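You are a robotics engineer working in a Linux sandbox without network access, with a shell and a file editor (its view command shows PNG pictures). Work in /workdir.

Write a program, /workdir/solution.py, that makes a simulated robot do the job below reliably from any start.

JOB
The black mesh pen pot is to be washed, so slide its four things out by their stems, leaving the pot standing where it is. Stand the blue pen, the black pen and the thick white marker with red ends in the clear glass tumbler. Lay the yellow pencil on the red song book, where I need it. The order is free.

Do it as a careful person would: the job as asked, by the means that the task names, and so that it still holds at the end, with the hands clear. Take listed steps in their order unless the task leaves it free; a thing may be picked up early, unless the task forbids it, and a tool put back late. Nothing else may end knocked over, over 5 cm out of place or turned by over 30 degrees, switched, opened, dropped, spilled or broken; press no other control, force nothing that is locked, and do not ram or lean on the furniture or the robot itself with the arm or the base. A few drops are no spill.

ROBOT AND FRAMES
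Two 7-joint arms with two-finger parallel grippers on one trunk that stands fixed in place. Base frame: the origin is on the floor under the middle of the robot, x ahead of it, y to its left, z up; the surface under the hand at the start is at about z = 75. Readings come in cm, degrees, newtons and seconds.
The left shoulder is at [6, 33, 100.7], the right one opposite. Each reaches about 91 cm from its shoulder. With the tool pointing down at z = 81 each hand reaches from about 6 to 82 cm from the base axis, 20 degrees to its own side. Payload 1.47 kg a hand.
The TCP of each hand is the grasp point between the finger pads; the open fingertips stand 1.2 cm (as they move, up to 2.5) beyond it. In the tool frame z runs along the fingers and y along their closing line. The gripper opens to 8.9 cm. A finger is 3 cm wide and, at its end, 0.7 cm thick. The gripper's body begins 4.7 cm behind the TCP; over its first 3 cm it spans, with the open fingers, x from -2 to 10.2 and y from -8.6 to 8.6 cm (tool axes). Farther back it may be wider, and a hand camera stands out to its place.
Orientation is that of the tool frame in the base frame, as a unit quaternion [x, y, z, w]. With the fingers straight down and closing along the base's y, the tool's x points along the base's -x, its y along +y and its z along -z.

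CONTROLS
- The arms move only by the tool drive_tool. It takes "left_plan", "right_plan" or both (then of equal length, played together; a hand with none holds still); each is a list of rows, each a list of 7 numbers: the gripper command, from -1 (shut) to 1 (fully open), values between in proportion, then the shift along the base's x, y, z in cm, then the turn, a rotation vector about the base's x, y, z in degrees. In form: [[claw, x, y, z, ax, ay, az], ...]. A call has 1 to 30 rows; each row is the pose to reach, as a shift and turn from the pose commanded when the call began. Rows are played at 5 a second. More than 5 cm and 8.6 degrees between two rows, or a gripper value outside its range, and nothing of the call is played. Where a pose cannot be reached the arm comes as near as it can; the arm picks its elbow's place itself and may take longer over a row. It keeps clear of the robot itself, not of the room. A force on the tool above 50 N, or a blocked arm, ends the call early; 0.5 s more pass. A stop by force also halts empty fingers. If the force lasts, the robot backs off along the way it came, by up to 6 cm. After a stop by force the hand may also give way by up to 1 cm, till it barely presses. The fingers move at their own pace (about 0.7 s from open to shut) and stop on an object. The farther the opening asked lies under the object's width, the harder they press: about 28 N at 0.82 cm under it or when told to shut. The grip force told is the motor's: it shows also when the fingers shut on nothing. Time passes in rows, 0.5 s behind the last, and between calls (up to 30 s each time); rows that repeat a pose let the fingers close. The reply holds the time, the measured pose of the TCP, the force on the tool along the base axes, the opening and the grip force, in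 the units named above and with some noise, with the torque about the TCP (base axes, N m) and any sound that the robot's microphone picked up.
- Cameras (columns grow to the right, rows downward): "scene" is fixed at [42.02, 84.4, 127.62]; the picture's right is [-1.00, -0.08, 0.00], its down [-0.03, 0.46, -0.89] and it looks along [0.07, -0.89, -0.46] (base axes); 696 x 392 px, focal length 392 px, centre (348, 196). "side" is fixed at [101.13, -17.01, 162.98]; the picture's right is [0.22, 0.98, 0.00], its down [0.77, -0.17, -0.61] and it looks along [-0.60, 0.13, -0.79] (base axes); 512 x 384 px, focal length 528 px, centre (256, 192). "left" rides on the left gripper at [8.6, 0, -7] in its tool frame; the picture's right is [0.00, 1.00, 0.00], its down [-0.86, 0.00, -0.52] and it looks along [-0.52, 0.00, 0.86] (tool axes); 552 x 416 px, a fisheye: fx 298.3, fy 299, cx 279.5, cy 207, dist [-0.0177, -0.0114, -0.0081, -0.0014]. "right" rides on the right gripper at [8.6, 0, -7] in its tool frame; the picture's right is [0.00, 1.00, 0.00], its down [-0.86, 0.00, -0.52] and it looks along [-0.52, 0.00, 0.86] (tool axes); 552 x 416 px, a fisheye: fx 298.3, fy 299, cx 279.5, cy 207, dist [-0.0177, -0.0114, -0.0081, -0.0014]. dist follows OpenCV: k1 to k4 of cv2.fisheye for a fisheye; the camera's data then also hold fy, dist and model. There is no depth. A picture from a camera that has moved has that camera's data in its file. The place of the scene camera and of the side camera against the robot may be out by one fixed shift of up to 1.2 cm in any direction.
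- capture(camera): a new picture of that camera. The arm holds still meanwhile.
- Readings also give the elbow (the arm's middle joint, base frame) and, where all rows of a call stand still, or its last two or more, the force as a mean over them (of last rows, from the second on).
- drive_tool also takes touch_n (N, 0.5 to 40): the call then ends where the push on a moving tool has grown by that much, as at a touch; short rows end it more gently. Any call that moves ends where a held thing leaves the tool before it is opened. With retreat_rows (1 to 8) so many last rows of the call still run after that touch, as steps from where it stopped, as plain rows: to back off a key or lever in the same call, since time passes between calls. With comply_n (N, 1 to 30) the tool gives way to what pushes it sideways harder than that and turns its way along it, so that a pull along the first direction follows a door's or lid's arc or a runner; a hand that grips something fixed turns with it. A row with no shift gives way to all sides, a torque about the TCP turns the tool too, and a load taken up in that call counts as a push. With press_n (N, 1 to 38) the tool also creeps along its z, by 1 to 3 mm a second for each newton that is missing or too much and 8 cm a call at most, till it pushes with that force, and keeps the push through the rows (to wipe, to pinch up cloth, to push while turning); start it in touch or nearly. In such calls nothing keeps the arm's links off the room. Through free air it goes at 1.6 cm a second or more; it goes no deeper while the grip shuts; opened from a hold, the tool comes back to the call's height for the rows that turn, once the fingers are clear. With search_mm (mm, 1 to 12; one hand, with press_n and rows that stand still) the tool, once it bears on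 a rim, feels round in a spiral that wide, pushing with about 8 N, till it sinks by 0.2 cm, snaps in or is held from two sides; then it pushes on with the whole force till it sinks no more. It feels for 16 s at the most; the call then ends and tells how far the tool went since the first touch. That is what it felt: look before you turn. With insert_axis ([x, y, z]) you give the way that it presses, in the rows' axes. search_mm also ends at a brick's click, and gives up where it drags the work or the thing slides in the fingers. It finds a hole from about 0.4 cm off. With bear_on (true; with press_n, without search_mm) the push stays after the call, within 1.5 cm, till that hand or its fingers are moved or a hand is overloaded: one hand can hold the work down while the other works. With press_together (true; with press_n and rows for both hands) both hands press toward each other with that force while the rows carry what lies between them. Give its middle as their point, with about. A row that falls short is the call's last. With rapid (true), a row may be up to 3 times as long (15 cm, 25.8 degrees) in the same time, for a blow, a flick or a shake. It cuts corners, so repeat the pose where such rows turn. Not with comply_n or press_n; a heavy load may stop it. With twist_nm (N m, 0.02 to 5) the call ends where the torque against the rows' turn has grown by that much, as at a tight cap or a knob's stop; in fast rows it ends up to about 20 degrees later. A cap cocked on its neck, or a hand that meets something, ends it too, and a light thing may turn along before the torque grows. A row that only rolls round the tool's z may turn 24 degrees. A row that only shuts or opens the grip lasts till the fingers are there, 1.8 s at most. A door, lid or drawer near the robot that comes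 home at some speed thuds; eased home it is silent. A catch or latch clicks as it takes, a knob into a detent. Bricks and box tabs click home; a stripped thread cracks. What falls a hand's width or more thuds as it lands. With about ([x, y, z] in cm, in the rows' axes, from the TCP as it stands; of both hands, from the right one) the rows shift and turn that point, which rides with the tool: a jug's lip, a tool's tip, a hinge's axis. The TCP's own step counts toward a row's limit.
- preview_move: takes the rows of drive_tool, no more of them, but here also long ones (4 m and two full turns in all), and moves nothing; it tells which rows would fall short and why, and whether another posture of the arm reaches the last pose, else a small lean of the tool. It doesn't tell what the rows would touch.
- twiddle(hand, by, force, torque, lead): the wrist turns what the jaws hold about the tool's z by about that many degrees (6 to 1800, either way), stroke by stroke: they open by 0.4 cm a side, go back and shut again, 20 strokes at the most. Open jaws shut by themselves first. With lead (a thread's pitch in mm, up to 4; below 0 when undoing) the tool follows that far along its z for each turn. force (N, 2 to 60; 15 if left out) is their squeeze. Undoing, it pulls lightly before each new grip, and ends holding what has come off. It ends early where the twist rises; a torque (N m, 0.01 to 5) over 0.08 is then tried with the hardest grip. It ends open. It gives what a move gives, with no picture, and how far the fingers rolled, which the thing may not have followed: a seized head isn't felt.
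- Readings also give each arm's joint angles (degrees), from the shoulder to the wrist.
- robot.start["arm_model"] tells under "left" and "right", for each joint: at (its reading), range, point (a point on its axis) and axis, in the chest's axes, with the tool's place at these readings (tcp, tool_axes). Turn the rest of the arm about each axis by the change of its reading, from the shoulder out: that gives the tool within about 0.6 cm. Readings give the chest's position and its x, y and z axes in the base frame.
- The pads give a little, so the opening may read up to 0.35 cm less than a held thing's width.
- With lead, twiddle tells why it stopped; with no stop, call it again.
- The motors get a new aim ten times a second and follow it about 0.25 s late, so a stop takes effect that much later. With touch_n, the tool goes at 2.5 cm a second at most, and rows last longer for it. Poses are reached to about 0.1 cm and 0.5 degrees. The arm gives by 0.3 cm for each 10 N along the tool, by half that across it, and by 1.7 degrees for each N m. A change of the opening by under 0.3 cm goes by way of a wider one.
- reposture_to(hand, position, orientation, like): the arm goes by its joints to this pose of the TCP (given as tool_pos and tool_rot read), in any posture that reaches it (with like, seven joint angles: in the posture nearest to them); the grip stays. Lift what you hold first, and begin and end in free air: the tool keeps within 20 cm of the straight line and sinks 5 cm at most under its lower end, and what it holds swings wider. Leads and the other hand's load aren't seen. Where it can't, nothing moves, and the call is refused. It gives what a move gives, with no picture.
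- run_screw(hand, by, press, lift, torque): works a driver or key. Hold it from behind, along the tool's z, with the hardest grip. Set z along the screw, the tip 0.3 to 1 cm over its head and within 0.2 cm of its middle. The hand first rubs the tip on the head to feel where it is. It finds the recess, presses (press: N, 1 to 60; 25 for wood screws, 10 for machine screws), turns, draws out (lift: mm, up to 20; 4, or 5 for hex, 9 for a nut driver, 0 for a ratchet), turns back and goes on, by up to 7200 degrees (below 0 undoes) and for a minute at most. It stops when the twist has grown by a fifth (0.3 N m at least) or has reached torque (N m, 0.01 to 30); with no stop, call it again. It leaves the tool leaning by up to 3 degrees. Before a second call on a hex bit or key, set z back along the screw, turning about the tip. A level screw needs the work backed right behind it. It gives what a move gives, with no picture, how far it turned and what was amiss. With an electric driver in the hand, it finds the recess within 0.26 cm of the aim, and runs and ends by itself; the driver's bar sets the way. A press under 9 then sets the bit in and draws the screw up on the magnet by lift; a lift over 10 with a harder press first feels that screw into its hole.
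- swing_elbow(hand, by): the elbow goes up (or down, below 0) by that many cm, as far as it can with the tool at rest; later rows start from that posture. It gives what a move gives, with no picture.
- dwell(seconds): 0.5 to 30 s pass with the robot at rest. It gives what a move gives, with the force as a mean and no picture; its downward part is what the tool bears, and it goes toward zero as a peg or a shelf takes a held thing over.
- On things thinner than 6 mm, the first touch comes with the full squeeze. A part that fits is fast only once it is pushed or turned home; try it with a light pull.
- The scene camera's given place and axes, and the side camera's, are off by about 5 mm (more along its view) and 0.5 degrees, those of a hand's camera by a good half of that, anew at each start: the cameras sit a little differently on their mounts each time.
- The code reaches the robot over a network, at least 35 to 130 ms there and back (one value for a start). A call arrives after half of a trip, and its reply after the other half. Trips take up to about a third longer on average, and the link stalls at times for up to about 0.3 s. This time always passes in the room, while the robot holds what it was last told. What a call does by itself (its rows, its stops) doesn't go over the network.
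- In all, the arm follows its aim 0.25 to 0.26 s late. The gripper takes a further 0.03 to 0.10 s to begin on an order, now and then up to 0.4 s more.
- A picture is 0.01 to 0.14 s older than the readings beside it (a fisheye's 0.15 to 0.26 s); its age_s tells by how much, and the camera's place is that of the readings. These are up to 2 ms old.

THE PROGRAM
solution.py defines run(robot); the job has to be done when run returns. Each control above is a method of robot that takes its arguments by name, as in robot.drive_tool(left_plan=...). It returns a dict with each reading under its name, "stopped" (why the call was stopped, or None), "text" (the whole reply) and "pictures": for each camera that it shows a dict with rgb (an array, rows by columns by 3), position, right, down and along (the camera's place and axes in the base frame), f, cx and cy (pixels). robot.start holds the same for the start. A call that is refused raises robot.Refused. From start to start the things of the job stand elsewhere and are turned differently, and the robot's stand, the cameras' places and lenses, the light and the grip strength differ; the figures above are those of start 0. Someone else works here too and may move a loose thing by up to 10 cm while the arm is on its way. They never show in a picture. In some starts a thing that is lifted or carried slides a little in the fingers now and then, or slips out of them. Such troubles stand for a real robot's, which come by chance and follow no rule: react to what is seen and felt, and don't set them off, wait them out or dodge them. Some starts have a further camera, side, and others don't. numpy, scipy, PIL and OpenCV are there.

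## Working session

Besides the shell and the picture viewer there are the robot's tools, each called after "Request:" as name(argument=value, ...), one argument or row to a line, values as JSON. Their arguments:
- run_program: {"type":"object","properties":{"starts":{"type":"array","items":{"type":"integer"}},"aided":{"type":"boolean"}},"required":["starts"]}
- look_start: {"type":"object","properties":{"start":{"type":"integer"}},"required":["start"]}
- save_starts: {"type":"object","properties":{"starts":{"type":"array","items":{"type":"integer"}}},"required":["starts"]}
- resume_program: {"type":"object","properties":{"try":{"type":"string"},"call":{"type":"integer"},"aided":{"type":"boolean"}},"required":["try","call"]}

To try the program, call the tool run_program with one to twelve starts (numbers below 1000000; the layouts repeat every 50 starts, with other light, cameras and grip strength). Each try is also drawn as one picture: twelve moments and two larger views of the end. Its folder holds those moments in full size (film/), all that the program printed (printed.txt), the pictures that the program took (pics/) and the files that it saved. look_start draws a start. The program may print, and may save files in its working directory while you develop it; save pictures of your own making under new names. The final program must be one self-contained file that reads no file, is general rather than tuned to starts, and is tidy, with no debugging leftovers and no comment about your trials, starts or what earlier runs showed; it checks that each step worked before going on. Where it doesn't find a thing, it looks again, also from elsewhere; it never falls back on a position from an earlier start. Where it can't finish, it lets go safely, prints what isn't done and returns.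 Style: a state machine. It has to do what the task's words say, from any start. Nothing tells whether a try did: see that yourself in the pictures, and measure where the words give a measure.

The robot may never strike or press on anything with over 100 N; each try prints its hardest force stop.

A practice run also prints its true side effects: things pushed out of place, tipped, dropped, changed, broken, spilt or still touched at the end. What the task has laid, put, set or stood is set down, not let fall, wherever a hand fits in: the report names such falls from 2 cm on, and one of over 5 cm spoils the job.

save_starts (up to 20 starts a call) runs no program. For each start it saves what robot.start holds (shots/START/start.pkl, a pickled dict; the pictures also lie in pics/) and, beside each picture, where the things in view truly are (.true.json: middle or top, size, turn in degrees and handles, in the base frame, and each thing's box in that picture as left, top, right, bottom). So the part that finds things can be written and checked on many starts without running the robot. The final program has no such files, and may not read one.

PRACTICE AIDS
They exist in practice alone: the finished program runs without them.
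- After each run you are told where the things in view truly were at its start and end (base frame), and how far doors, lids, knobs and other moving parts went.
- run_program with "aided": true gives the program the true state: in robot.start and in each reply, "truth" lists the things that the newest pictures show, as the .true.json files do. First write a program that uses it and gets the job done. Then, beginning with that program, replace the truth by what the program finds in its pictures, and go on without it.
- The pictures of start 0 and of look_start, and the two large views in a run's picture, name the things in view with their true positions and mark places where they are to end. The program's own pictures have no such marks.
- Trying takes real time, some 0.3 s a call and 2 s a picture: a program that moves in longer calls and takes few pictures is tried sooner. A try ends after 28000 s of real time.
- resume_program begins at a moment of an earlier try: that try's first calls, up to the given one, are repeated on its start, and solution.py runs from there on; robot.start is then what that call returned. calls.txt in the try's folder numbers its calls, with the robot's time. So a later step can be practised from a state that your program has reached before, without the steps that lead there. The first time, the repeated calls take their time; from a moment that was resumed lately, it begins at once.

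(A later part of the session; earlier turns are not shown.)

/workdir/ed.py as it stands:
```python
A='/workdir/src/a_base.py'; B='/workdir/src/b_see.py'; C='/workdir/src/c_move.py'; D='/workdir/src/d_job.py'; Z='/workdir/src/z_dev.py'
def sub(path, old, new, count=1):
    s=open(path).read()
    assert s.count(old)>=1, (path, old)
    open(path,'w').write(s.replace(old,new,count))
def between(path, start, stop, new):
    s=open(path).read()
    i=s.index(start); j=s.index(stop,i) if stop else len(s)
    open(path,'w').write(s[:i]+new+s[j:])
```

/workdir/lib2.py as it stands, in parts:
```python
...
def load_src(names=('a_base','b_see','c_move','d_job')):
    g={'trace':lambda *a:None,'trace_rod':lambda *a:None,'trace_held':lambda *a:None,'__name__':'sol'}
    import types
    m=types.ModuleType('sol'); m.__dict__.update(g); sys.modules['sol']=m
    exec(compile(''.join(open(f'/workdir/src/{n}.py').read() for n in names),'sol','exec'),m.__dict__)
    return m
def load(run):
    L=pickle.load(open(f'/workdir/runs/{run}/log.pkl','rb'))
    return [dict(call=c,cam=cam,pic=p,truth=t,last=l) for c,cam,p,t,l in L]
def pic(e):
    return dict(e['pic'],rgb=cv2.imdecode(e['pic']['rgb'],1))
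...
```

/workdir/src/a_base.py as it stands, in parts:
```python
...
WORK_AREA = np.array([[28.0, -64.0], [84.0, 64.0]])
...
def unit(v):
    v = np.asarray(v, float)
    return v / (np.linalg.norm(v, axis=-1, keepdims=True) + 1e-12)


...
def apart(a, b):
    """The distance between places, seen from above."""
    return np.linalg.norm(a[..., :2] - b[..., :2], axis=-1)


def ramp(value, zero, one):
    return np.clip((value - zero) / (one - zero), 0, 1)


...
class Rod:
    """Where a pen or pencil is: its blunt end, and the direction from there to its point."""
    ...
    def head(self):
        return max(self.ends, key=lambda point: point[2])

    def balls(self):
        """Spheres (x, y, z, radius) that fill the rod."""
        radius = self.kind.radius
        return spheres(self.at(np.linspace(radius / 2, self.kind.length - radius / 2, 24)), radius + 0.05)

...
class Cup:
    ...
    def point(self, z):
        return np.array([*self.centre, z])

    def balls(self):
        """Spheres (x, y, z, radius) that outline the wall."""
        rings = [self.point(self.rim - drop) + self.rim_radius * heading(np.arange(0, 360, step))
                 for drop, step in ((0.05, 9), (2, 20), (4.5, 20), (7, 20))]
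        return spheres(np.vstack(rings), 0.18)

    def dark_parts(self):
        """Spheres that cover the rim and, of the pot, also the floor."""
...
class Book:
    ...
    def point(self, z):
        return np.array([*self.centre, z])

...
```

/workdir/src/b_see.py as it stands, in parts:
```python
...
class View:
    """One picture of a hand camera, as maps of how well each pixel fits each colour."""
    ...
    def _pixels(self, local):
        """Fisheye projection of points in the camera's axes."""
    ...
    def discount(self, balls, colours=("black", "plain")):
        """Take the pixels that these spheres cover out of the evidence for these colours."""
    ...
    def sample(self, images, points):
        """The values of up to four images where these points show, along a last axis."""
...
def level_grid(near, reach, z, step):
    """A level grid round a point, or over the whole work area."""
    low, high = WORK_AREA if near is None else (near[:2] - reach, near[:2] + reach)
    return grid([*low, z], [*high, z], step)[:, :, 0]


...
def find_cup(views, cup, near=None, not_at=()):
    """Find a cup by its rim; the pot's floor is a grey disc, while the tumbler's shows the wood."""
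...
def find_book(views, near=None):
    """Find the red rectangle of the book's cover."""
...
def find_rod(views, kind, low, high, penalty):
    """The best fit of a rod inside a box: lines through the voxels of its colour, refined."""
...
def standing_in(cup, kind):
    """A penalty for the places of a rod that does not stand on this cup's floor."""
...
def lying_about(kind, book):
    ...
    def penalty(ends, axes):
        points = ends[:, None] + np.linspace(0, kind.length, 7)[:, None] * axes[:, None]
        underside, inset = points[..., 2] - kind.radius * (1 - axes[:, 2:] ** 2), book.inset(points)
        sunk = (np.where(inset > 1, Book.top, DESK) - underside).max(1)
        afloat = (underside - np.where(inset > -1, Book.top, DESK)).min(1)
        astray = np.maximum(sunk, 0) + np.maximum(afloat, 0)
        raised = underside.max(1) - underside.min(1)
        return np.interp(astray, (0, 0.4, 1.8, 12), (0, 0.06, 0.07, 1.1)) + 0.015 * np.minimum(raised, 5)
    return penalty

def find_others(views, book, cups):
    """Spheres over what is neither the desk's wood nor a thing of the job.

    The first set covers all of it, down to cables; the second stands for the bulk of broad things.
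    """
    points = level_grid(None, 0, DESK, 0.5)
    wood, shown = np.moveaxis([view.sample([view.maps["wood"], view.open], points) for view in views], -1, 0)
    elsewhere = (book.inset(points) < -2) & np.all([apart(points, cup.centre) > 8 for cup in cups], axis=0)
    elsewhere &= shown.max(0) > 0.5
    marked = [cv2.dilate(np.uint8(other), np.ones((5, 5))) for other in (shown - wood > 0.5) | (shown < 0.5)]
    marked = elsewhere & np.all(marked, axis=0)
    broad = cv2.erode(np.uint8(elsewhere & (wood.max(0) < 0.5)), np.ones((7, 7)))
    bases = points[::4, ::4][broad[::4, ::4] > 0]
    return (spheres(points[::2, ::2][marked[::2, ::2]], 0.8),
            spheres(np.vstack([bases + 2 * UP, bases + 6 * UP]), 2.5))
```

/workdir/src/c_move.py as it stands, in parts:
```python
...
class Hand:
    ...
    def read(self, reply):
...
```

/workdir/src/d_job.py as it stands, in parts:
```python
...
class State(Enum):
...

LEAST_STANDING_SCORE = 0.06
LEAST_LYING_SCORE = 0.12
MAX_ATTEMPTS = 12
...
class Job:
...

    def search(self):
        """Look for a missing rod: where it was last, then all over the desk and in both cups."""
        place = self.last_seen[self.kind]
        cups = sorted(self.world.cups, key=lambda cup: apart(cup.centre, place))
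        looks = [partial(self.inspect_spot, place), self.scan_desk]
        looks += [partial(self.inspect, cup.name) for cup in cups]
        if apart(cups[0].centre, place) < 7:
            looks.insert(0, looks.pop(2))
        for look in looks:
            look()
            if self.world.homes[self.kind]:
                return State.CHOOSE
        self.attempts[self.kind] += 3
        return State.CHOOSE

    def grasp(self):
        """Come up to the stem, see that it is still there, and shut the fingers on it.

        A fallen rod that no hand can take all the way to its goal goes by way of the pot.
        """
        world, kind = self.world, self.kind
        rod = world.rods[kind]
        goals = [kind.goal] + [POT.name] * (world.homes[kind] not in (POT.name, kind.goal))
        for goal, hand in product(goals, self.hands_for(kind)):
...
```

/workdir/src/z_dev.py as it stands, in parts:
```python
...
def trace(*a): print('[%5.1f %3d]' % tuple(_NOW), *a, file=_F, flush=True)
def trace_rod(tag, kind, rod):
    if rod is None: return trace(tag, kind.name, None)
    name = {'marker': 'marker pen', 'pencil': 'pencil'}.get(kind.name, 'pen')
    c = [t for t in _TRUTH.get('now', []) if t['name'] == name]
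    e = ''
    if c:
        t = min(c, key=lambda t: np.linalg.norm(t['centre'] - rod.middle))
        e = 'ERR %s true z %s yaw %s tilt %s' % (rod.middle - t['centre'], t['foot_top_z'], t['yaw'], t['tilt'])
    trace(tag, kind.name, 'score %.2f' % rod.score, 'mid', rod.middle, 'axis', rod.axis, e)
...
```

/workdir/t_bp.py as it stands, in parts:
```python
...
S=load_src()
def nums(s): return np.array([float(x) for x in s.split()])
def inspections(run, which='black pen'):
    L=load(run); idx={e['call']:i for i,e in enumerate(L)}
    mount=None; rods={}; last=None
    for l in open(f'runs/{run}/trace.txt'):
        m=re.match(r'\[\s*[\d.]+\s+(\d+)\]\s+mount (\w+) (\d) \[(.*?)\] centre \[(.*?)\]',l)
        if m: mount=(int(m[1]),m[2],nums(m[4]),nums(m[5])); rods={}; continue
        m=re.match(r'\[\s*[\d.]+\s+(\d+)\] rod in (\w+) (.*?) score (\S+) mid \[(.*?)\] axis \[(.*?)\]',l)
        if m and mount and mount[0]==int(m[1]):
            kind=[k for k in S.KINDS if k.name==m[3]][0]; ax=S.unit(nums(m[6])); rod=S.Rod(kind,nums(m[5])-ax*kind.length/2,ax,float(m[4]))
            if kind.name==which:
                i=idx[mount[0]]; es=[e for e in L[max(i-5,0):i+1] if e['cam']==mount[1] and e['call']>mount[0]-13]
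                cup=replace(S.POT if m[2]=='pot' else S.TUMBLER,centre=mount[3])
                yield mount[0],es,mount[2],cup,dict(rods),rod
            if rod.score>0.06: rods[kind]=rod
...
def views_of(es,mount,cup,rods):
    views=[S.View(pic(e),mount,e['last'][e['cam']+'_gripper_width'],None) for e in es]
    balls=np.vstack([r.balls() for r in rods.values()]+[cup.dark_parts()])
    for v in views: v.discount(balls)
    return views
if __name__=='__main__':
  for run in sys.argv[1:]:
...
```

View /workdir/v/a.png

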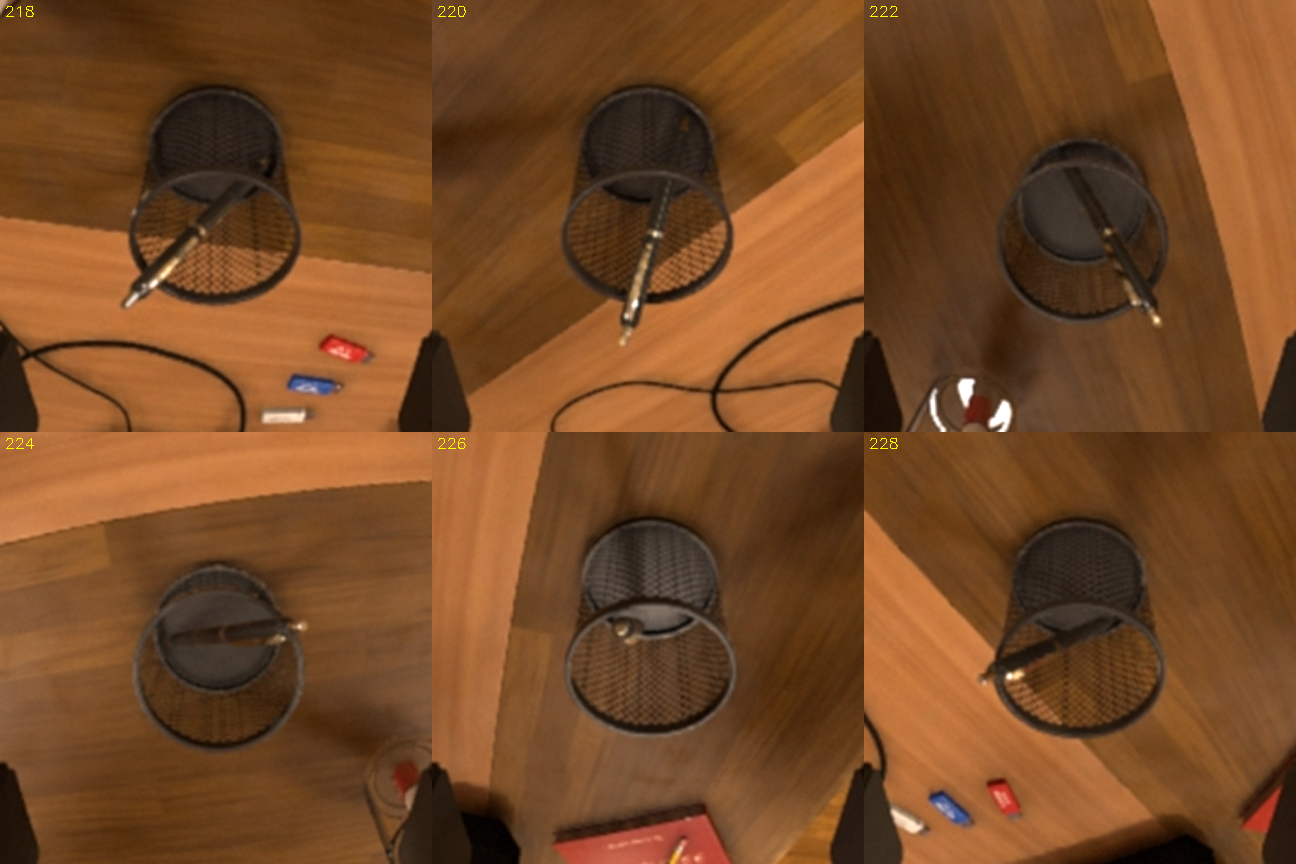

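View /workdir/v/b.png

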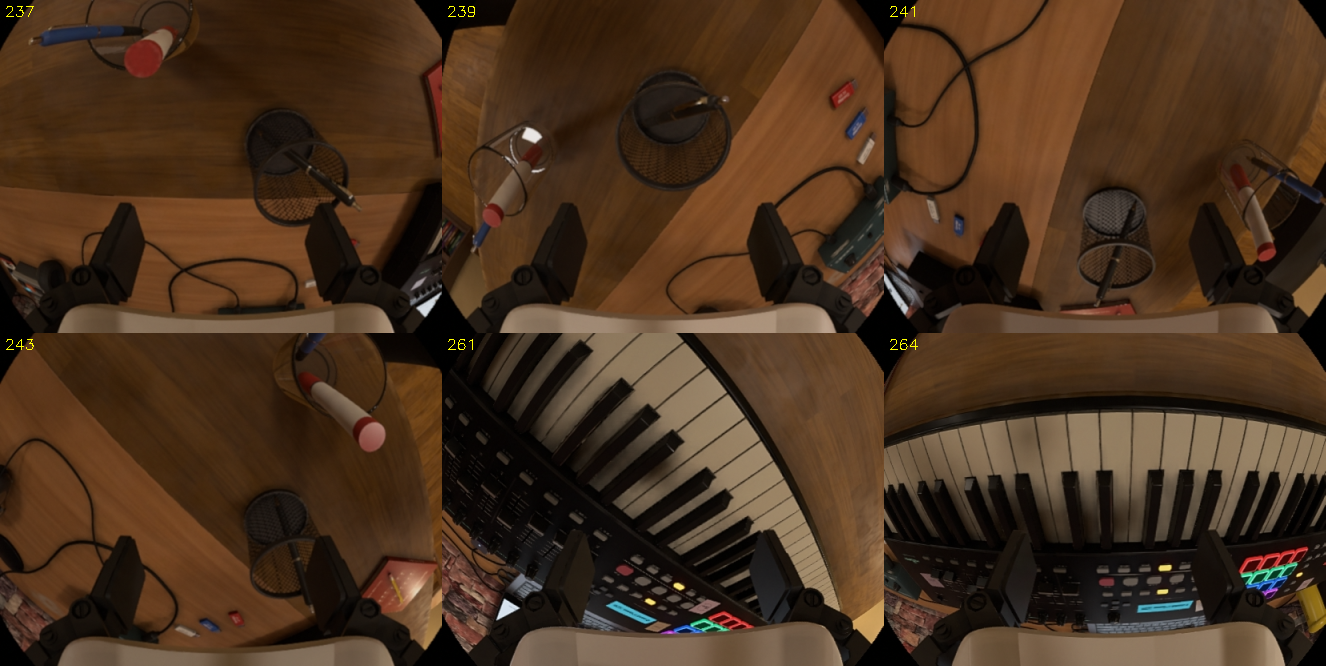

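```bash
cd /workdir && cat > t_maps.py <<'E'
from t_bp import *
run,want=sys.argv[1],int(sys.argv[2])
for call,es,mount,cup,rods,rod in inspections(run):
    if call!=want: continue
    views=views_of(es,mount,cup,rods); rows=[]
    for v in views:
        c=(slice(90,290),slice(180,380))
        ims=[v.picture['rgb'][c][...,::-1]*1.5]+[np.dstack([m[c]*255]*3) for m in (v.maps['black'],S.ramp(v.light,-1.6,0.6),S.ramp(-v.warmth,-0.4,1.2))]
        px=v._pixels((rod.ends-v.position)@v.axes)-[180,90]
        ims=[np.clip(i,0,255).astype(np.uint8).copy() for i in ims]
        for p in px: cv2.circle(ims[0],tuple(int(x) for x in p),2,(0,255,0),-1)
        rows.append(np.vstack(ims))
    cv2.imwrite('v/a.png',cv2.resize(np.hstack(rows),None,fx=1.2,fy=1.2))
E
python3 t_maps.py 013_start54 228; grep -h "rod lying" runs/0{07,08,09,10,11,12,13}*/trace.txt | grep -v pencil | awk '{for(i=1;i<=NF;i++) if($i=="score") s=$(i+1); print s, $0}' | sort -n | sed -e 's/axis.*ERR/ERR/' -e 's/true z.*//' -e 's/  */ /g' | cut -c1-130 | head -50
```

```text
-0.19 [556.2 304] rod lying 4 blue pen score -0.19 mid [46.16 14.95 75.51] ERR [ 3.26 48.65 -7.69] 
-0.16 [207.4 115] rod lying 4 blue pen score -0.16 mid [ 28.58 -23.05 80.92] ERR [-33.92 -19.35 -1.58] 
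-0.16 [600.5 327] rod lying 4 blue pen score -0.16 mid [ 28.8 -24.2 81.26] ERR [-14.1 9.5 -1.94] 
-0.15 [461.2 248] rod lying 4 blue pen score -0.15 mid [ 28.1 -23.81 80.69] ERR [-14.8 9.89 -2.51] 
-0.15 [747.8 416] rod lying 4 blue pen score -0.15 mid [20.8 -2.53 76.26] ERR [-35.7 27.57 -5.64] 
-0.14 [250.2 148] rod lying 4 blue pen score -0.14 mid [22.83 -6.13 75.9 ] ERR [-38.87 -10.43 -5.6 ] 
-0.13 [686.6 381] rod lying 4 blue pen score -0.13 mid [40.28 30.86 75.51] ERR [-16.22 60.96 -6.39] 
-0.12 [666.1 370] rod lying 4 blue pen score -0.12 mid [22.54 11.86 76.28] ERR [-33.96 41.96 -5.62] 
-0.10 [440.6 254] rod lying 4 blue pen score -0.10 mid [31.69 14.95 75.51] ERR [-30.01 10.75 -5.89] 
-0.10 [480.4 262] rod lying 6 blue pen score -0.10 mid [ 27.65 -22.53 75.51] ERR [-15.25 11.17 -7.69] 
-0.08 [567.8 318] rod lying 4 black pen score -0.08 mid [59.07 33.58 82.56] ERR [ 3.27 29.28 1.26] 
-0.07 [236.5 131] rod lying 6 blue pen score -0.07 mid [ 40.77 -39.11 75.59] ERR [-21.73 -35.41 -6.91] 
-0.07 [276.9 164] rod lying 6 blue pen score -0.07 mid [39.69 22.77 75.5 ] ERR [-22.01 18.47 -6. ] 
-0.07 [772.4 433] rod lying 6 blue pen score -0.07 mid [37.28 25.86 75.5 ] ERR [-19.22 55.96 -6.4 ] 
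-0.00 [520.9 295] rod lying 6 black pen score -0.00 mid [83.32 46.56 75.5 ] ERR [27.52 42.26 -5.8 ] 
-0.00 [615.4 337] rod lying 4 blue pen score -0.00 mid [28.05 3.26 75.5 ] ERR [-14.85 36.96 -7.7 ] 
-0.00 [845.4 472] rod lying 4 blue pen score -0.00 mid [19.94 -2.59 75.52] ERR [-36.56 27.51 -6.38] 
0.01 [492.8 278] rod lying 4 black pen score 0.01 mid [56.35 1.69 81.97] ERR [ 0.55 -2.61 0.67] 
0.05 [491.2 259] rod lying 6 black pen score 0.05 mid [77.2 65.07 76.27] ERR [17.9 64.37 -5.03] 
0.06 [463.3 243] rod lying 4 black pen score 0.06 mid [59.52 1.11 81.43] ERR [0.22 0.41 0.13] 
0.12 [616.0 296] rod lying 2 black pen score 0.12 mid [78.22 69.25 75.64] ERR [18.92 68.55 -5.66] 
0.13 [507.7 264] rod lying 2 black pen score 0.13 mid [78.19 69.19 75.57] ERR [18.89 68.49 -5.73] 
0.14 [561.9 280] rod lying 2 black pen score 0.14 mid [78.77 69.07 76. ] ERR [19.47 68.37 -5.3 ] 
0.14 [588.8 288] rod lying 2 black pen score 0.14 mid [78.44 69.03 75.86] ERR [19.14 68.33 -5.44] 
0.15 [534.5 272] rod lying 2 black pen score 0.15 mid [77.99 69. 75.87] ERR [18.69 68.3 -5.43] 
0.15 [629.4 302] rod lying 2 black pen score 0.15 mid [78.63 69.09 75.8 ] ERR [19.33 68.39 -5.5 ] 
0.15 [648.6 308] rod lying 2 black pen score 0.15 mid [77.63 69.06 75.66] ERR [18.33 68.36 -5.64] 
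0.23 [703.9 323] rod lying 4 black pen score 0.23 mid [ 62.83 -31.8 75.5 ] ERR [-0.17 0.4 -0.1 ] 
0.26 [743.0 340] rod lying 4 black pen score 0.26 mid [ 62.65 -31.91 75.51] ERR [-0.25 0.39 -0.09] 
0.30 [155.8 80] rod lying 4 marker score 0.30 mid [ 61.29 -28.91 85.45] ERR [ 0.09 -0.11 3.75] 
0.33 [782.3 357] rod lying 4 black pen score 0.33 mid [ 64.17 -31.49 75.5 ] ERR [ 0.07 -0.09 0.1 ] 
0.33 [849.0 388] rod lying 4 black pen score 0.33 mid [ 63.73 -31.45 75.5 ] ERR [-0.37 -0.05 0. ] 
0.34 [673.3 308] rod lying 4 black pen score 0.34 mid [ 63.87 -31.31 75.5 ] ERR [-0.13 -0.01 0.1 ] 
0.43 [112.2 64] rod lying 4 marker score 0.43 mid [60.17 -3.35 82.42] ERR [-0.03 0.05 0.32] 
0.43 [397.1 220] rod lying 4 marker score 0.43 mid [60.11 -3.36 82.34] ERR [0.01 0.04 0.24] 
0.45 [397.6 190] rod lying 4 blue pen score 0.45 mid [ 70.17 -29.27 75.64] ERR [-0.63 0.23 0.04] 
0.49 [608.1 332] rod lying 4 black pen score 0.49 mid [ 55.96 -15.47 75.4 ] ERR [-0.44 -0.97 0. ] 
0.50 [275.1 161] rod lying 4 blue pen score 0.50 mid [ 65.19 -12.47 75.5 ] ERR [-0.01 0.03 -0.1 ] 
0.58 [111.8 63] rod lying 4 marker score 0.58 mid [56.67 -1.7 81.75] ERR [-0.13 -0.3 0.05] 
0.59 [250.3 125] rod lying 4 marker score 0.59 mid [ 66.04 -35.28 75.97] ERR [-0.46 0.42 0.07] 
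0.60 [409.1 234] rod lying 4 black pen score 0.60 mid [50.73 -9.05 75.49] ERR [ 0.03 -0.05 0.09] 
0.61 [438.1 248] rod lying 4 black pen score 0.61 mid [50.98 -8.61 75.5 ] ERR [-0.12 0.69 0.1 ] 
0.63 [284.8 148] rod lying 4 blue pen score 0.63 mid [ 58.29 -39.13 75.69] ERR [-0.71 -3.93 0.09] 
0.68 [334.7 175] rod lying 4 blue pen score 0.68 mid [ 59.19 -34.83 75.66] ERR [-0.01 -0.23 0.06] 
0.69 [229.7 135] rod lying 4 blue pen score 0.69 mid [ 52.89 -10.86 75.6 ] ERR [-0.11 -0.06 0. ] 
0.69 [613.6 320] rod lying 4 blue pen score 0.69 mid [ 59.23 -34.8 75.63] ERR [ 0.03 -0.2 0.03] 
0.70 [243.4 139] rod lying 4 blue pen score 0.70 mid [ 61.73 -19.02 75.6 ] ERR [-0.07 -0.02 0. ] 
0.71 [534.3 297] rod lying 4 blue pen score 0.71 mid [ 61.76 -18.94 75.68] ERR [-0.04 0.06 0.08] 
0.72 [488.8 276] rod lying 4 blue pen score 0.72 mid [ 61.75 -18.96 75.5 ] ERR [-0.05 0.04 -0.1 ] 
0.73 [589.2 321] rod lying 4 blue pen score 0.73 mid [ 62.34 -23.2 75.67] ERR [ 0.54 -4.2 0.07] 
```

View /workdir/v/a.png

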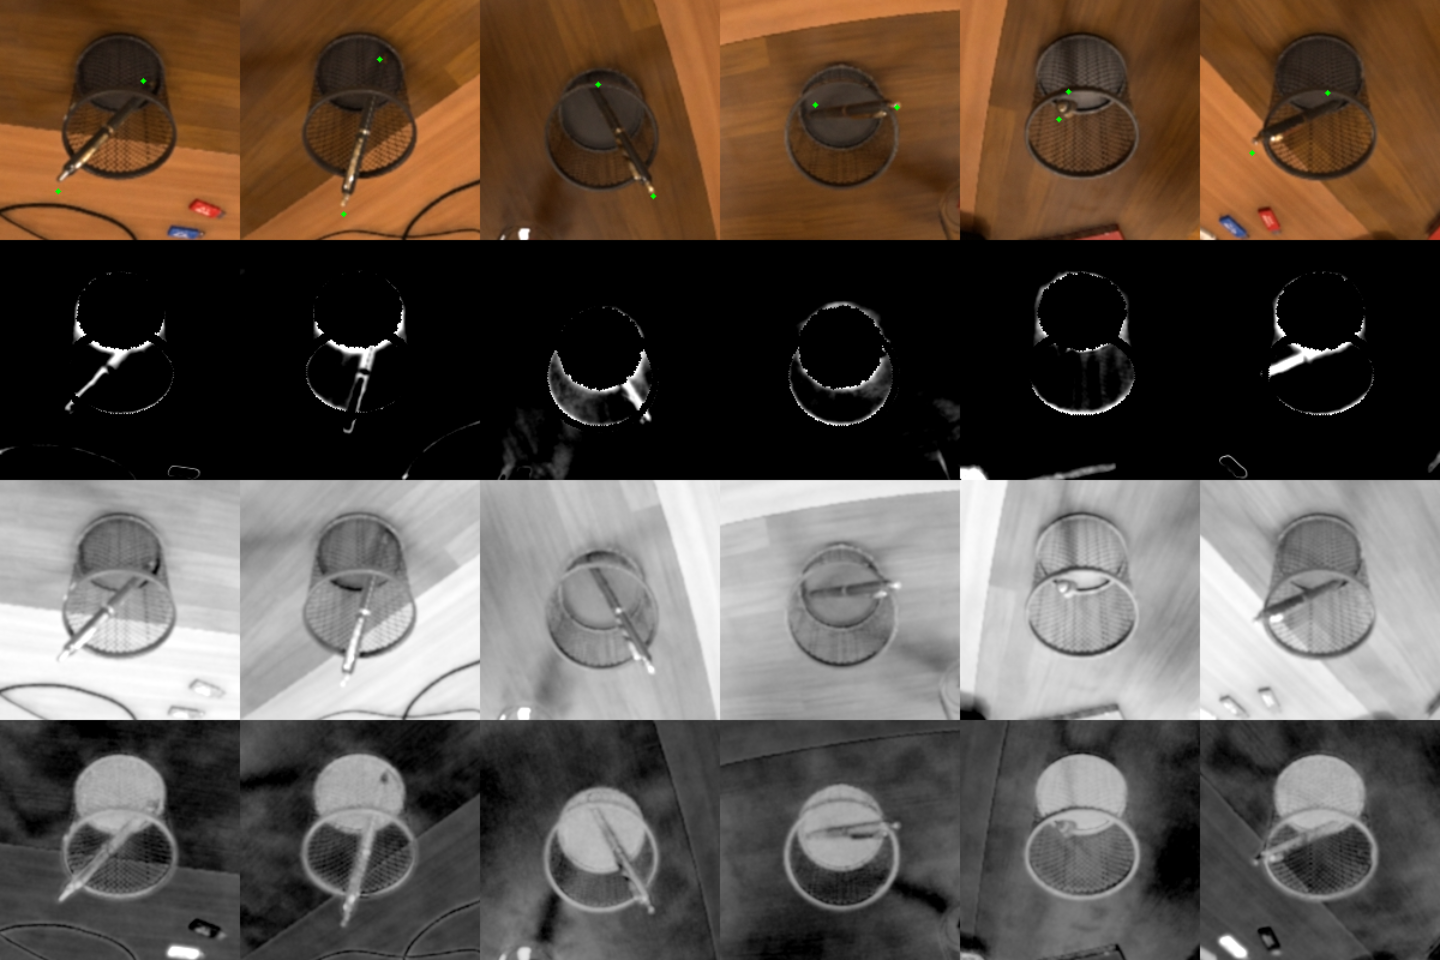

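```bash
cd /workdir && cat > t_bp2.py <<'E'
from t_bp import *
import glob, os
def all_inspections(run):
    L=load(run); idx={e['call']:i for i,e in enumerate(L)}
    out=[]
    for l in open(f'runs/{run}/trace.txt'):
        m=re.match(r'\[\s*[\d.]+\s+(\d+)\]\s+mount (\w+) (\d) \[(.*?)\] centre \[(.*?)\]',l)
        if m:
            c=int(m[1]); i=idx[c]
            es=[e for e in L[max(i-5,0):i+1] if e['cam']==m[2] and e['call']>c-13]
            out.append(dict(run=run,call=c,es=es,mount=nums(m[4]),centre=nums(m[5]),rods={})); continue
        m=re.match(r'\[\s*[\d.]+\s+(\d+)\] rod in (\w+) (.*?) score (\S+) mid \[(.*?)\] axis \[(.*?)\]',l)
        if m and out and out[-1]['call']==int(m[1]) and float(m[4])>0.06 and m[3]!='black pen':
            out[-1]['rods'][m[3]]=(nums(m[5]),nums(m[6]))
    for d in out:
        T=[t for e in d['es'][::-1] for t in (e['truth'] or [])]
        cups=[t for t in T if t['name'] in('pen pot','tumbler') and S.apart(np.array(t['centre']),d['centre'])<2]
        if not cups: continue
        if d['es'][-1]['last'][d['es'][-1]['cam']+'_gripper_width']<8: continue
        d['cup']=cups[0]['name']
        pens=[t for t in T if t['name']=='pen' and S.apart(np.array(t['centre']),d['centre'])<4.5]
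        if 'blue pen' in d['rods']: pens=[t for t in pens if np.linalg.norm(t['centre']-d['rods']['blue pen'][0])>0.8]
        d['true']=pens[0] if pens else None
        yield d
def prep(S,d):
    cup=replace(S.POT if d['cup']=='pen pot' else S.TUMBLER,centre=d['centre'])
    views=[S.View(pic(e),d['mount'],8.9,None) for e in d['es']]
    rods=[S.Rod(k,d['rods'][k.name][0]-S.unit(d['rods'][k.name][1])*k.length/2,S.unit(d['rods'][k.name][1])) for k in S.KINDS if k.name in d['rods']]
    return cup,views,rods
if __name__=='__main__':
    D=[]
    for r in sorted(glob.glob('runs/01[0-3]*')):
        ds=list(all_inspections(os.path.basename(r)))
        pot=[d for d in ds if d['cup']=='pen pot']; tum=[d for d in ds if d['cup']!='pen pot']
        D+=pot[:1]+[d for d in pot if len(d['rods'])==0][-2:]+[d for d in tum if d['true'] is None][-1:]+[d for d in tum if d['true'] is not None][-1:]
    pickle.dump(D,open('bp2.pkl','wb'))
    from collections import Counter
    print(Counter((d['cup'],d['true'] is not None,len(d['rods'])) for d in D))
E
python3 t_bp2.py
cat > t_bp3.py <<'E'
from t_bp2 import *
D=pickle.load(open('bp2.pkl','rb'))
def variant(name):
    import types
    src=''.join(open(f'/workdir/src/{n}.py').read() for n in ('a_base','b_see'))
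    exec(open('variants.py').read(),globals())
    for a,b in V[name]:
        assert a in src,a
        src=src.replace(a,b)
    m=types.ModuleType('sol'); m.__dict__.update(trace=lambda *a:None); sys.modules['sol']=m
    exec(compile(src,'sol','exec'),m.__dict__); return m
for name in sys.argv[1:]:
    S=variant(name); R={}
    for d in D:
        cup,views,rods=prep(S,d)
        for v in views: v.discount(np.vstack([r.balls() for r in rods]+[cup.dark_parts()]))
        pen=S.standing_in(cup,S.BLACK_PEN); box=cup.point(75)-[9,9,0],cup.point(94)+[9,9,0]
        rod=S.find_rod(views,S.BLACK_PEN,*box,pen)
        if d['true'] is None:
            R.setdefault((d['cup'],'absent'),[]).append((rod.score if rod else -1,0,0,0,0,d['run'],d['call'])); continue
        e=rod.middle-d['true']['centre']; al=e@rod.axis
        top=rod.head[2]+0.2*np.sqrt(1-rod.axis[2]**2)-d['true']['foot_top_z'][1]
        R.setdefault((d['cup'],'alone' if not rods else 'among'),[]).append((rod.score,np.linalg.norm(e-al*rod.axis),al,top,rod.axis[2]>0,d['run'],d['call']))
        if d['cup']=='pen pot' and not rods:
            b=rod.balls(); b[:,3]+=0.45
            for v in views: v.discount(b)
            r2=S.find_rod(views,S.BLACK_PEN,*box,pen)
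            R.setdefault((d['cup'],'erased'),[]).append((r2.score if r2 else -1,0,0,0,0,d['run'],d['call']))
    print('==',name)
    for k,v in sorted(R.items()):
        a=np.array([x[:5] for x in v],float)
        print(k,len(v),'score',np.percentile(a[:,0],[0,10,50,90,100]),'side',np.percentile(a[:,1],[50,90,100]),'along',np.percentile(a[:,2],[0,50,100]),'top',np.percentile(a[:,3],[0,50,100]),'flips',int(a[:,4].sum()))
    pickle.dump(R,open(f'r_{name}.pkl','wb'))
E
cat > variants.py <<'E'
OLD='ramp(grey - self.light, 0.4, 1.15) * plain'
V={'base':[],
 'g1':[(OLD,'ramp(grey - 0.5 * np.minimum(self.light, 0), 0.2, 0.75) * plain')],
 'g2':[(OLD,'ramp(grey, 0.15, 0.55) * plain')],
 'g3':[(OLD,'ramp(grey - np.minimum(self.light, 0), 0.2, 0.9) * plain')],
}
E
(python3 t_bp3.py base g1 > o1.txt &  python3 t_bp3.py g2 g3 > o2.txt; wait); cat o1.txt o2.txt
```

```text
Counter({('pen pot', True, 0): 26, ('pen pot', True, 3): 25, ('tumbler', False, 2): 21, ('tumbler', True, 2): 20, ('pen pot', False, 0): 4, ('tumbler', False, 1): 3, ('tumbler', True, 1): 3, ('tumbler', False, 0): 1})
== base
('pen pot', 'absent') 4 score [-0.04 -0.04 -0.03 -0.03 -0.03] side [0. 0. 0.] along [0. 0. 0.] top [0. 0. 0.] flips 0
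('pen pot', 'alone') 26 score [0.07 0.11 0.26 0.29 0.3 ] side [0.26 0.45 0.52] along [-0.81 -0.04  0.13] top [-0.21  0.02  0.75] flips 0
('pen pot', 'among') 25 score [0.09 0.1  0.14 0.16 0.18] side [0.34 0.65 0.94] along [-0.05  0.07  0.14] top [-0.1  -0.06  0.05] flips 0
('pen pot', 'erased') 26 score [-0.02 -0.02 -0.    0.01  0.02] side [0. 0. 0.] along [0. 0. 0.] top [0. 0. 0.] flips 0
('tumbler', 'absent') 25 score [-0.48 -0.08 -0.    0.    0.01] side [0. 0. 0.] along [0. 0. 0.] top [0. 0. 0.] flips 0
('tumbler', 'among') 23 score [0.17 0.19 0.27 0.35 0.37] side [0.16 0.27 0.28] along [-0.42 -0.15  0.1 ] top [-0.17  0.04  0.32] flips 2
== g1
('pen pot', 'absent') 4 score [-0.03 -0.03 -0.03 -0.02 -0.02] side [0. 0. 0.] along [0. 0. 0.] top [0. 0. 0.] flips 0
('pen pot', 'alone') 26 score [0.08 0.11 0.23 0.27 0.27] side [0.3  0.46 0.72] along [-0.8  -0.04  0.12] top [-0.11  0.04  0.74] flips 0
('pen pot', 'among') 25 score [0.09 0.1  0.13 0.15 0.16] side [0.34 0.52 0.64] along [-0.34  0.06  0.11] top [-0.1  -0.05  0.34] flips 0
('pen pot', 'erased') 26 score [-0.02 -0.01 -0.    0.01  0.02] side [0. 0. 0.] along [0. 0. 0.] top [0. 0. 0.] flips 0
('tumbler', 'absent') 25 score [-0.08 -0.05 -0.    0.01  0.01] side [0. 0. 0.] along [0. 0. 0.] top [0. 0. 0.] flips 0
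('tumbler', 'among') 23 score [0.15 0.16 0.22 0.32 0.34] side [0.15 0.27 0.3 ] along [-0.6  -0.32 -0.08] top [-0.19  0.2   0.52] flips 1
== g2
('pen pot', 'absent') 4 score [-0.03 -0.03 -0.02 -0.02 -0.02] side [0. 0. 0.] along [0. 0. 0.] top [0. 0. 0.] flips 0
('pen pot', 'alone') 26 score [0.   0.07 0.1  0.13 0.16] side [0.4  0.64 2.16] along [-0.93  0.02  0.22] top [-0.25 -0.02  1.09] flips 1
('pen pot', 'among') 25 score [0.04 0.05 0.07 0.08 0.1 ] side [0.26 0.48 0.57] along [-0.34  0.1   0.15] top [-0.15 -0.1   0.34] flips 0
('pen pot', 'erased') 26 score [-0.02 -0.02 -0.    0.01  0.03] side [0. 0. 0.] along [0. 0. 0.] top [0. 0. 0.] flips 0
('tumbler', 'absent') 25 score [-0.06 -0.   -0.    0.    0.01] side [0. 0. 0.] along [0. 0. 0.] top [0. 0. 0.] flips 0
('tumbler', 'among') 23 score [-0.04 -0.01  0.02  0.15  0.24] side [0.36 3.48 5.13] along [-0.73 -0.07  0.64] top [-0.76 -0.05  0.58] flips 4
== g3
('pen pot', 'absent') 4 score [-0.03 -0.03 -0.02 -0.01 -0.01] side [0. 0. 0.] along [0. 0. 0.] top [0. 0. 0.] flips 0
('pen pot', 'alone') 26 score [0.08 0.1  0.26 0.3  0.31] side [0.28 0.4  0.67] along [-0.79 -0.06  0.12] top [-0.11  0.05  0.73] flips 0
('pen pot', 'among') 25 score [0.11 0.12 0.14 0.15 0.18] side [0.34 0.53 0.7 ] along [-0.36  0.06  0.64] top [-0.09 -0.02  0.65] flips 3
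('pen pot', 'erased') 26 score [-0.01 -0.01 -0.    0.02  0.03] side [0. 0. 0.] along [0. 0. 0.] top [0. 0. 0.] flips 0
('tumbler', 'absent') 25 score [-0.1  -0.01  0.    0.01  0.01] side [0. 0. 0.] along [0. 0. 0.] top [0. 0. 0.] flips 0
('tumbler', 'among') 23 score [0.2  0.21 0.27 0.37 0.38] side [0.17 0.26 0.31] along [-0.57 -0.3   0.08] top [-0.11  0.17  0.46] flips 2
```

```bash
cd /workdir && cp -r src old/src4 && python3 - <<'E'
from ed import *
sub(B,'''        return np.interp(astray, (0, 0.4, 1.8, 12), (0, 0.06, 0.07, 1.1)) + 0.015 * np.minimum(raised, 5)
''','''        outside = np.abs(points[..., :2] - np.clip(points[..., :2], *WORK_AREA)).max((1, 2))
        return (np.interp(astray, (0, 0.4, 1.8, 12), (0, 0.06, 0.07, 1.1))
                + 0.015 * np.minimum(raised, 5) + 0.1 * outside)
''')
between(D,'    def search(self):','    def grasp(self):','''    def search(self):
        """Look for a missing rod: where it was last and in both cups, then all over the desk."""
        place = self.last_seen[self.kind]
        looks = [(apart(cup.centre, place), partial(self.inspect, cup.name)) for cup in self.world.cups]
        looks += [(11, partial(self.inspect_spot, place)), (np.inf, self.scan_desk)]
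        for _, look in sorted(looks, key=lambda pair: pair[0]):
            look()
            if self.world.homes[self.kind]:
                return State.CHOOSE
        self.attempts[self.kind] += 3
        return State.CHOOSE

''')
sub(D,'LEAST_STANDING_SCORE = 0.06','LEAST_STANDING_SCORE = 0.05')
sub(D,'LEAST_LYING_SCORE = 0.12','LEAST_LYING_SCORE = 0.14')
E
grep -h "rod in" runs/01*/trace.txt | awk '{for(i=1;i<=NF;i++) if($i=="score") s=$(i+1); print s, $0}' | sort -n | sed -e 's/axis.*ERR/ERR/' -e 's/true z.*//' -e 's/  */ /g' | cut -c1-130 | head -40
cat > t_marks.py <<'E'
from lib2 import *
from dataclasses import replace
S=load_src(); ims=[]
for run in sys.argv[1:]:
    L=load(run)[:4]; views=[S.View(pic(e),np.zeros(6),8.9,None) for e in L]
    book=S.find_book(views); pot=S.find_cup(views,S.POT); tum=S.find_cup(views,S.TUMBLER,None,[pot.centre])
    marks,clutter=S.find_others(views,book,[pot,tum])
    pts=S.level_grid(None,0,75,0.25)
    shown=np.max([v.sample([v.open],pts)[...,0] for v in views],0)
    rgb=sum(v.sample([v.picture['rgb'][...,c].astype(np.float32)*v.open for c in (2,1,0)],pts) for v in views)/np.maximum(sum(v.sample([v.open],pts) for v in views),0.1)
    im=np.clip(rgb*1.3,0,255).astype(np.uint8).copy(); im[shown<0.5]=(255,0,255)
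    for m in marks: cv2.circle(im,(int((m[1]+64)*4),int((m[0]-28)*4)),1,(0,255,0),-1)
    ims.append(im[::-1,::-1])
cv2.imwrite('v/a.png',np.vstack([np.hstack(ims[i:i+2]) for i in range(0,len(ims),2)]))
E
python3 t_marks.py 013_start54 013_start50 013_start52 013_start57 013_start59 011_start14
```

```text
-0.69 [817.2 461] rod in tumbler blue pen score -0.69 mid [ 60.92 -25.07 91.28] ERR [4.42 5.03 9.38] 
-0.59 [649.5 362] rod in tumbler blue pen score -0.59 mid [ 63.51 -25.47 87.61] ERR [7.01 4.63 5.71] 
-0.59 [730.7 408] rod in tumbler blue pen score -0.59 mid [ 60.84 -21.52 85.6 ] ERR [4.34 8.58 3.7 ] 
-0.56 [574.7 322] rod in tumbler blue pen score -0.56 mid [ 63.2 -26. 86.24] ERR [6.7 4.1 4.34] 
-0.53 [359.4 218] rod in tumbler blue pen score -0.53 mid [ 61.73 -24.51 87.24] ERR [ 0.03 -28.81 5.74] 
-0.15 [253.1 143] rod in pot blue pen score -0.15 mid [62.11 -6.99 82.21] ERR [-0.39 -3.29 -0.29] 
-0.15 [314.4 189] rod in pot blue pen score -0.15 mid [62.78 6.23 82.34] ERR [1.08 1.93 0.84] 
-0.15 [376.6 201] rod in pot blue pen score -0.15 mid [60.88 -6.59 82.12] ERR [-1.22 -3.09 -0.38] 
-0.15 [413.7 237] rod in pot pencil score -0.15 mid [59.6 3.94 83.82] ERR [6.4 9.34 8.42] 
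-0.15 [509.1 289] rod in pot blue pen score -0.15 mid [61.07 6.06 82.13] ERR [-0.63 1.86 0.73] 
-0.15 [632.6 349] rod in pot blue pen score -0.15 mid [62.19 -5.5 82.32] ERR [19.29 28.2 -0.88] 
-0.15 [702.9 393] rod in pot blue pen score -0.15 mid [63.01 5.92 82.35] ERR [ 6.51 36.02 0.45] 
-0.14 [292.0 162] rod in pot blue pen score -0.14 mid [62.11 -5.41 82.35] ERR [-0.39 -1.61 -0.15] 
-0.14 [387.2 232] rod in pot blue pen score -0.14 mid [62.75 3.28 82.35] ERR [ 1.05 -1.02 0.85] 
-0.14 [471.6 270] rod in pot blue pen score -0.14 mid [61.18 5.7 82.35] ERR [-0.52 1.5 0.95] 
-0.14 [497.8 274] rod in pot blue pen score -0.14 mid [61.52 -2.24 82.29] ERR [18.62 31.46 -0.91] 
-0.14 [593.3 334] rod in pot blue pen score -0.14 mid [60.35 2.3 82.33] ERR [ 3.85 32.4 0.43] 
-0.14 [788.6 445] rod in pot blue pen score -0.14 mid [63.07 6.08 82.37] ERR [ 6.57 36.18 0.47] 
-0.13 [191.9 107] rod in tumbler blue pen score -0.13 mid [ 45.26 -36.9 83.05] ERR [-17.24 -33.2 0.55] 
-0.13 [425.7 227] rod in tumbler blue pen score -0.13 mid [ 45.23 -36.98 83.04] ERR [ 2.33 -3.28 -0.16] 
-0.13 [445.1 240] rod in tumbler blue pen score -0.13 mid [ 45.28 -36.9 83.04] ERR [ 2.38 -3.2 -0.16] 
-0.13 [583.1 318] rod in tumbler blue pen score -0.13 mid [ 46.22 -37.25 83. ] ERR [ 3.32 -3.55 -0.2 ] 
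-0.13 [659.9 364] rod in tumbler blue pen score -0.13 mid [ 45.27 -36.91 83.05] ERR [ 2.37 -3.21 -0.15] 
-0.00 [541.7 308] rod in tumbler black pen score -0.00 mid [ 55.05 -29.21 82.76] ERR [ 0.15 -0.11 -0.44] 
0.02 [641.5 352] rod in tumbler marker score 0.02 mid [ 53.53 -22.75 82.48] ERR [-0.47 0.65 -0.42] 
0.05 [478.0 270] rod in pot black pen score 0.05 mid [56.16 3. 82.02] ERR [ 0.36 -1.3 0.72] 
0.06 [343.7 198] rod in pot black pen score 0.06 mid [55.96 3.88 81.55] ERR [ 0.16 -0.42 0.25] 
0.06 [461.3 258] rod in pot black pen score 0.06 mid [56.16 3.06 81.99] ERR [ 0.36 -1.24 0.69] 
0.07 [252.2 146] rod in pot black pen score 0.07 mid [56.89 3.63 81.96] ERR [ 0.29 -0.87 0.56] 
0.07 [314.8 178] rod in pot black pen score 0.07 mid [57.07 3.27 82.07] ERR [ 0.47 -1.23 0.67] 
0.07 [398.4 227] rod in pot black pen score 0.07 mid [56.09 3.15 81.98] ERR [ 0.29 -1.15 0.68] 
0.07 [426.0 228] rod in pot black pen score 0.07 mid [61.32 -0.69 81.74] ERR [ 0.32 -0.59 0.34] 
0.08 [228.8 133] rod in pot black pen score 0.08 mid [61.99 -3.4 82.39] ERR [ 0.09 -0.2 -0.01] 
0.08 [299.0 172] rod in pot black pen score 0.08 mid [61.64 -0.11 81.47] ERR [ 0.54 -0.11 0.07] 
0.08 [571.9 318] rod in pot black pen score 0.08 mid [60.33 3.82 81.37] ERR [-0.07 -0.58 0.07] 
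0.09 [ 78.7 49] rod in pot black pen score 0.09 mid [57.86 7.18 82.48] ERR [ 0.36 0.88 -0.02] 
0.09 [251.9 148] rod in pot black pen score 0.09 mid [61.95 -3.13 82.73] ERR [0.05 0.07 0.33] 
0.10 [ 75.6 46] rod in pot black pen score 0.10 mid [62.39 6.65 82.42] ERR [-0.11 0.35 -0.08] 
0.10 [ 78.2 48] rod in pot black pen score 0.10 mid [62.36 6.75 82.42] ERR [-0.14 0.45 -0.08] 
0.10 [ 78.3 46] rod in pot black pen score 0.10 mid [62.45 6.91 82.43] ERR [-0.05 0.61 -0.07] 
```

View /workdir/v/a.png

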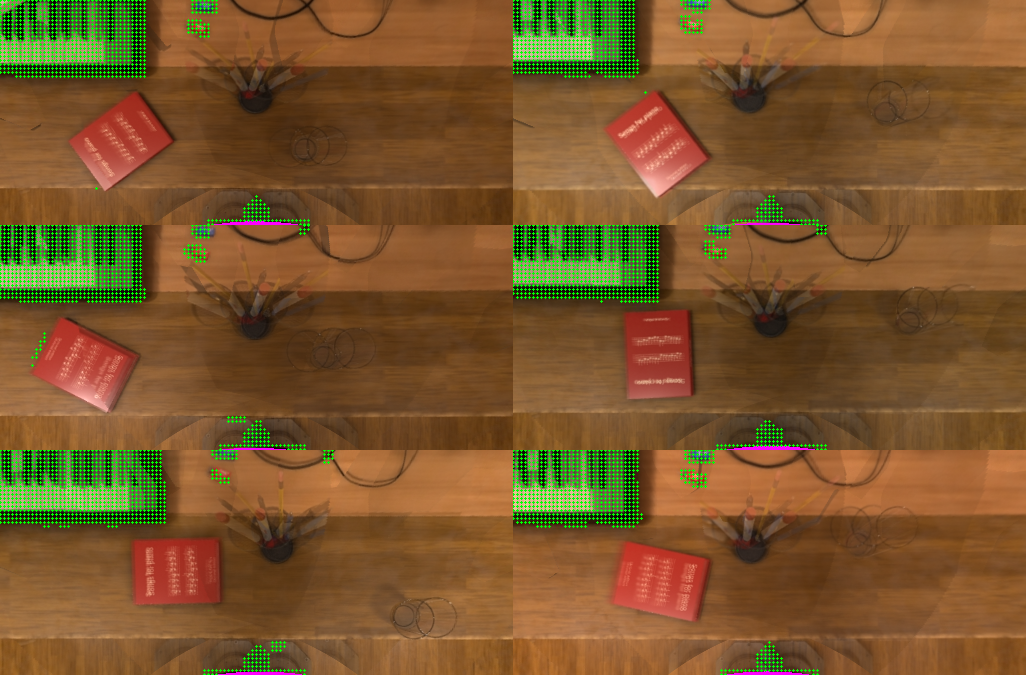

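```bash
cd /workdir && python3 - <<'E'
from ed import *
sub(B,'The first set covers all of it, down to cables; the second','The first set covers all of it, small things too; the second')
E
python3 t_maps.py 012_start56 258; python3 - <<'E'
import pickle,numpy as np
R=pickle.load(open('/workdir/r_base.pkl','rb'))
for x in sorted(R[('pen pot','alone')])[:12]: print(np.round(x[:4],2),x[5:])
E
```

```text
[ 0.07  0.27 -0.07 -0.21] ('013_start54', 228)
[ 0.08  0.44 -0.42  0.01] ('013_start60', 318)
[ 0.11  0.24 -0.26  0.07] ('012_start56', 212)
[ 0.11  0.48 -0.52  0.41] ('012_start56', 238)
[ 0.13  0.22 -0.19 -0.03] ('013_start60', 300)
[ 0.13  0.52 -0.57  0.47] ('013_start50', 261)
[ 0.14  0.1  -0.25  0.08] ('012_start51', 282)
[ 0.14  0.06 -0.09  0.02] ('012_start53', 185)
[ 0.14  0.45 -0.81  0.75] ('010_start8', 165)
[ 0.16  0.2  -0.34  0.25] ('013_start52', 277)
[ 0.25  0.3   0.13 -0.11] ('011_start14', 163)
[ 0.25  0.35 -0.01  0.02] ('011_start19', 168)
```

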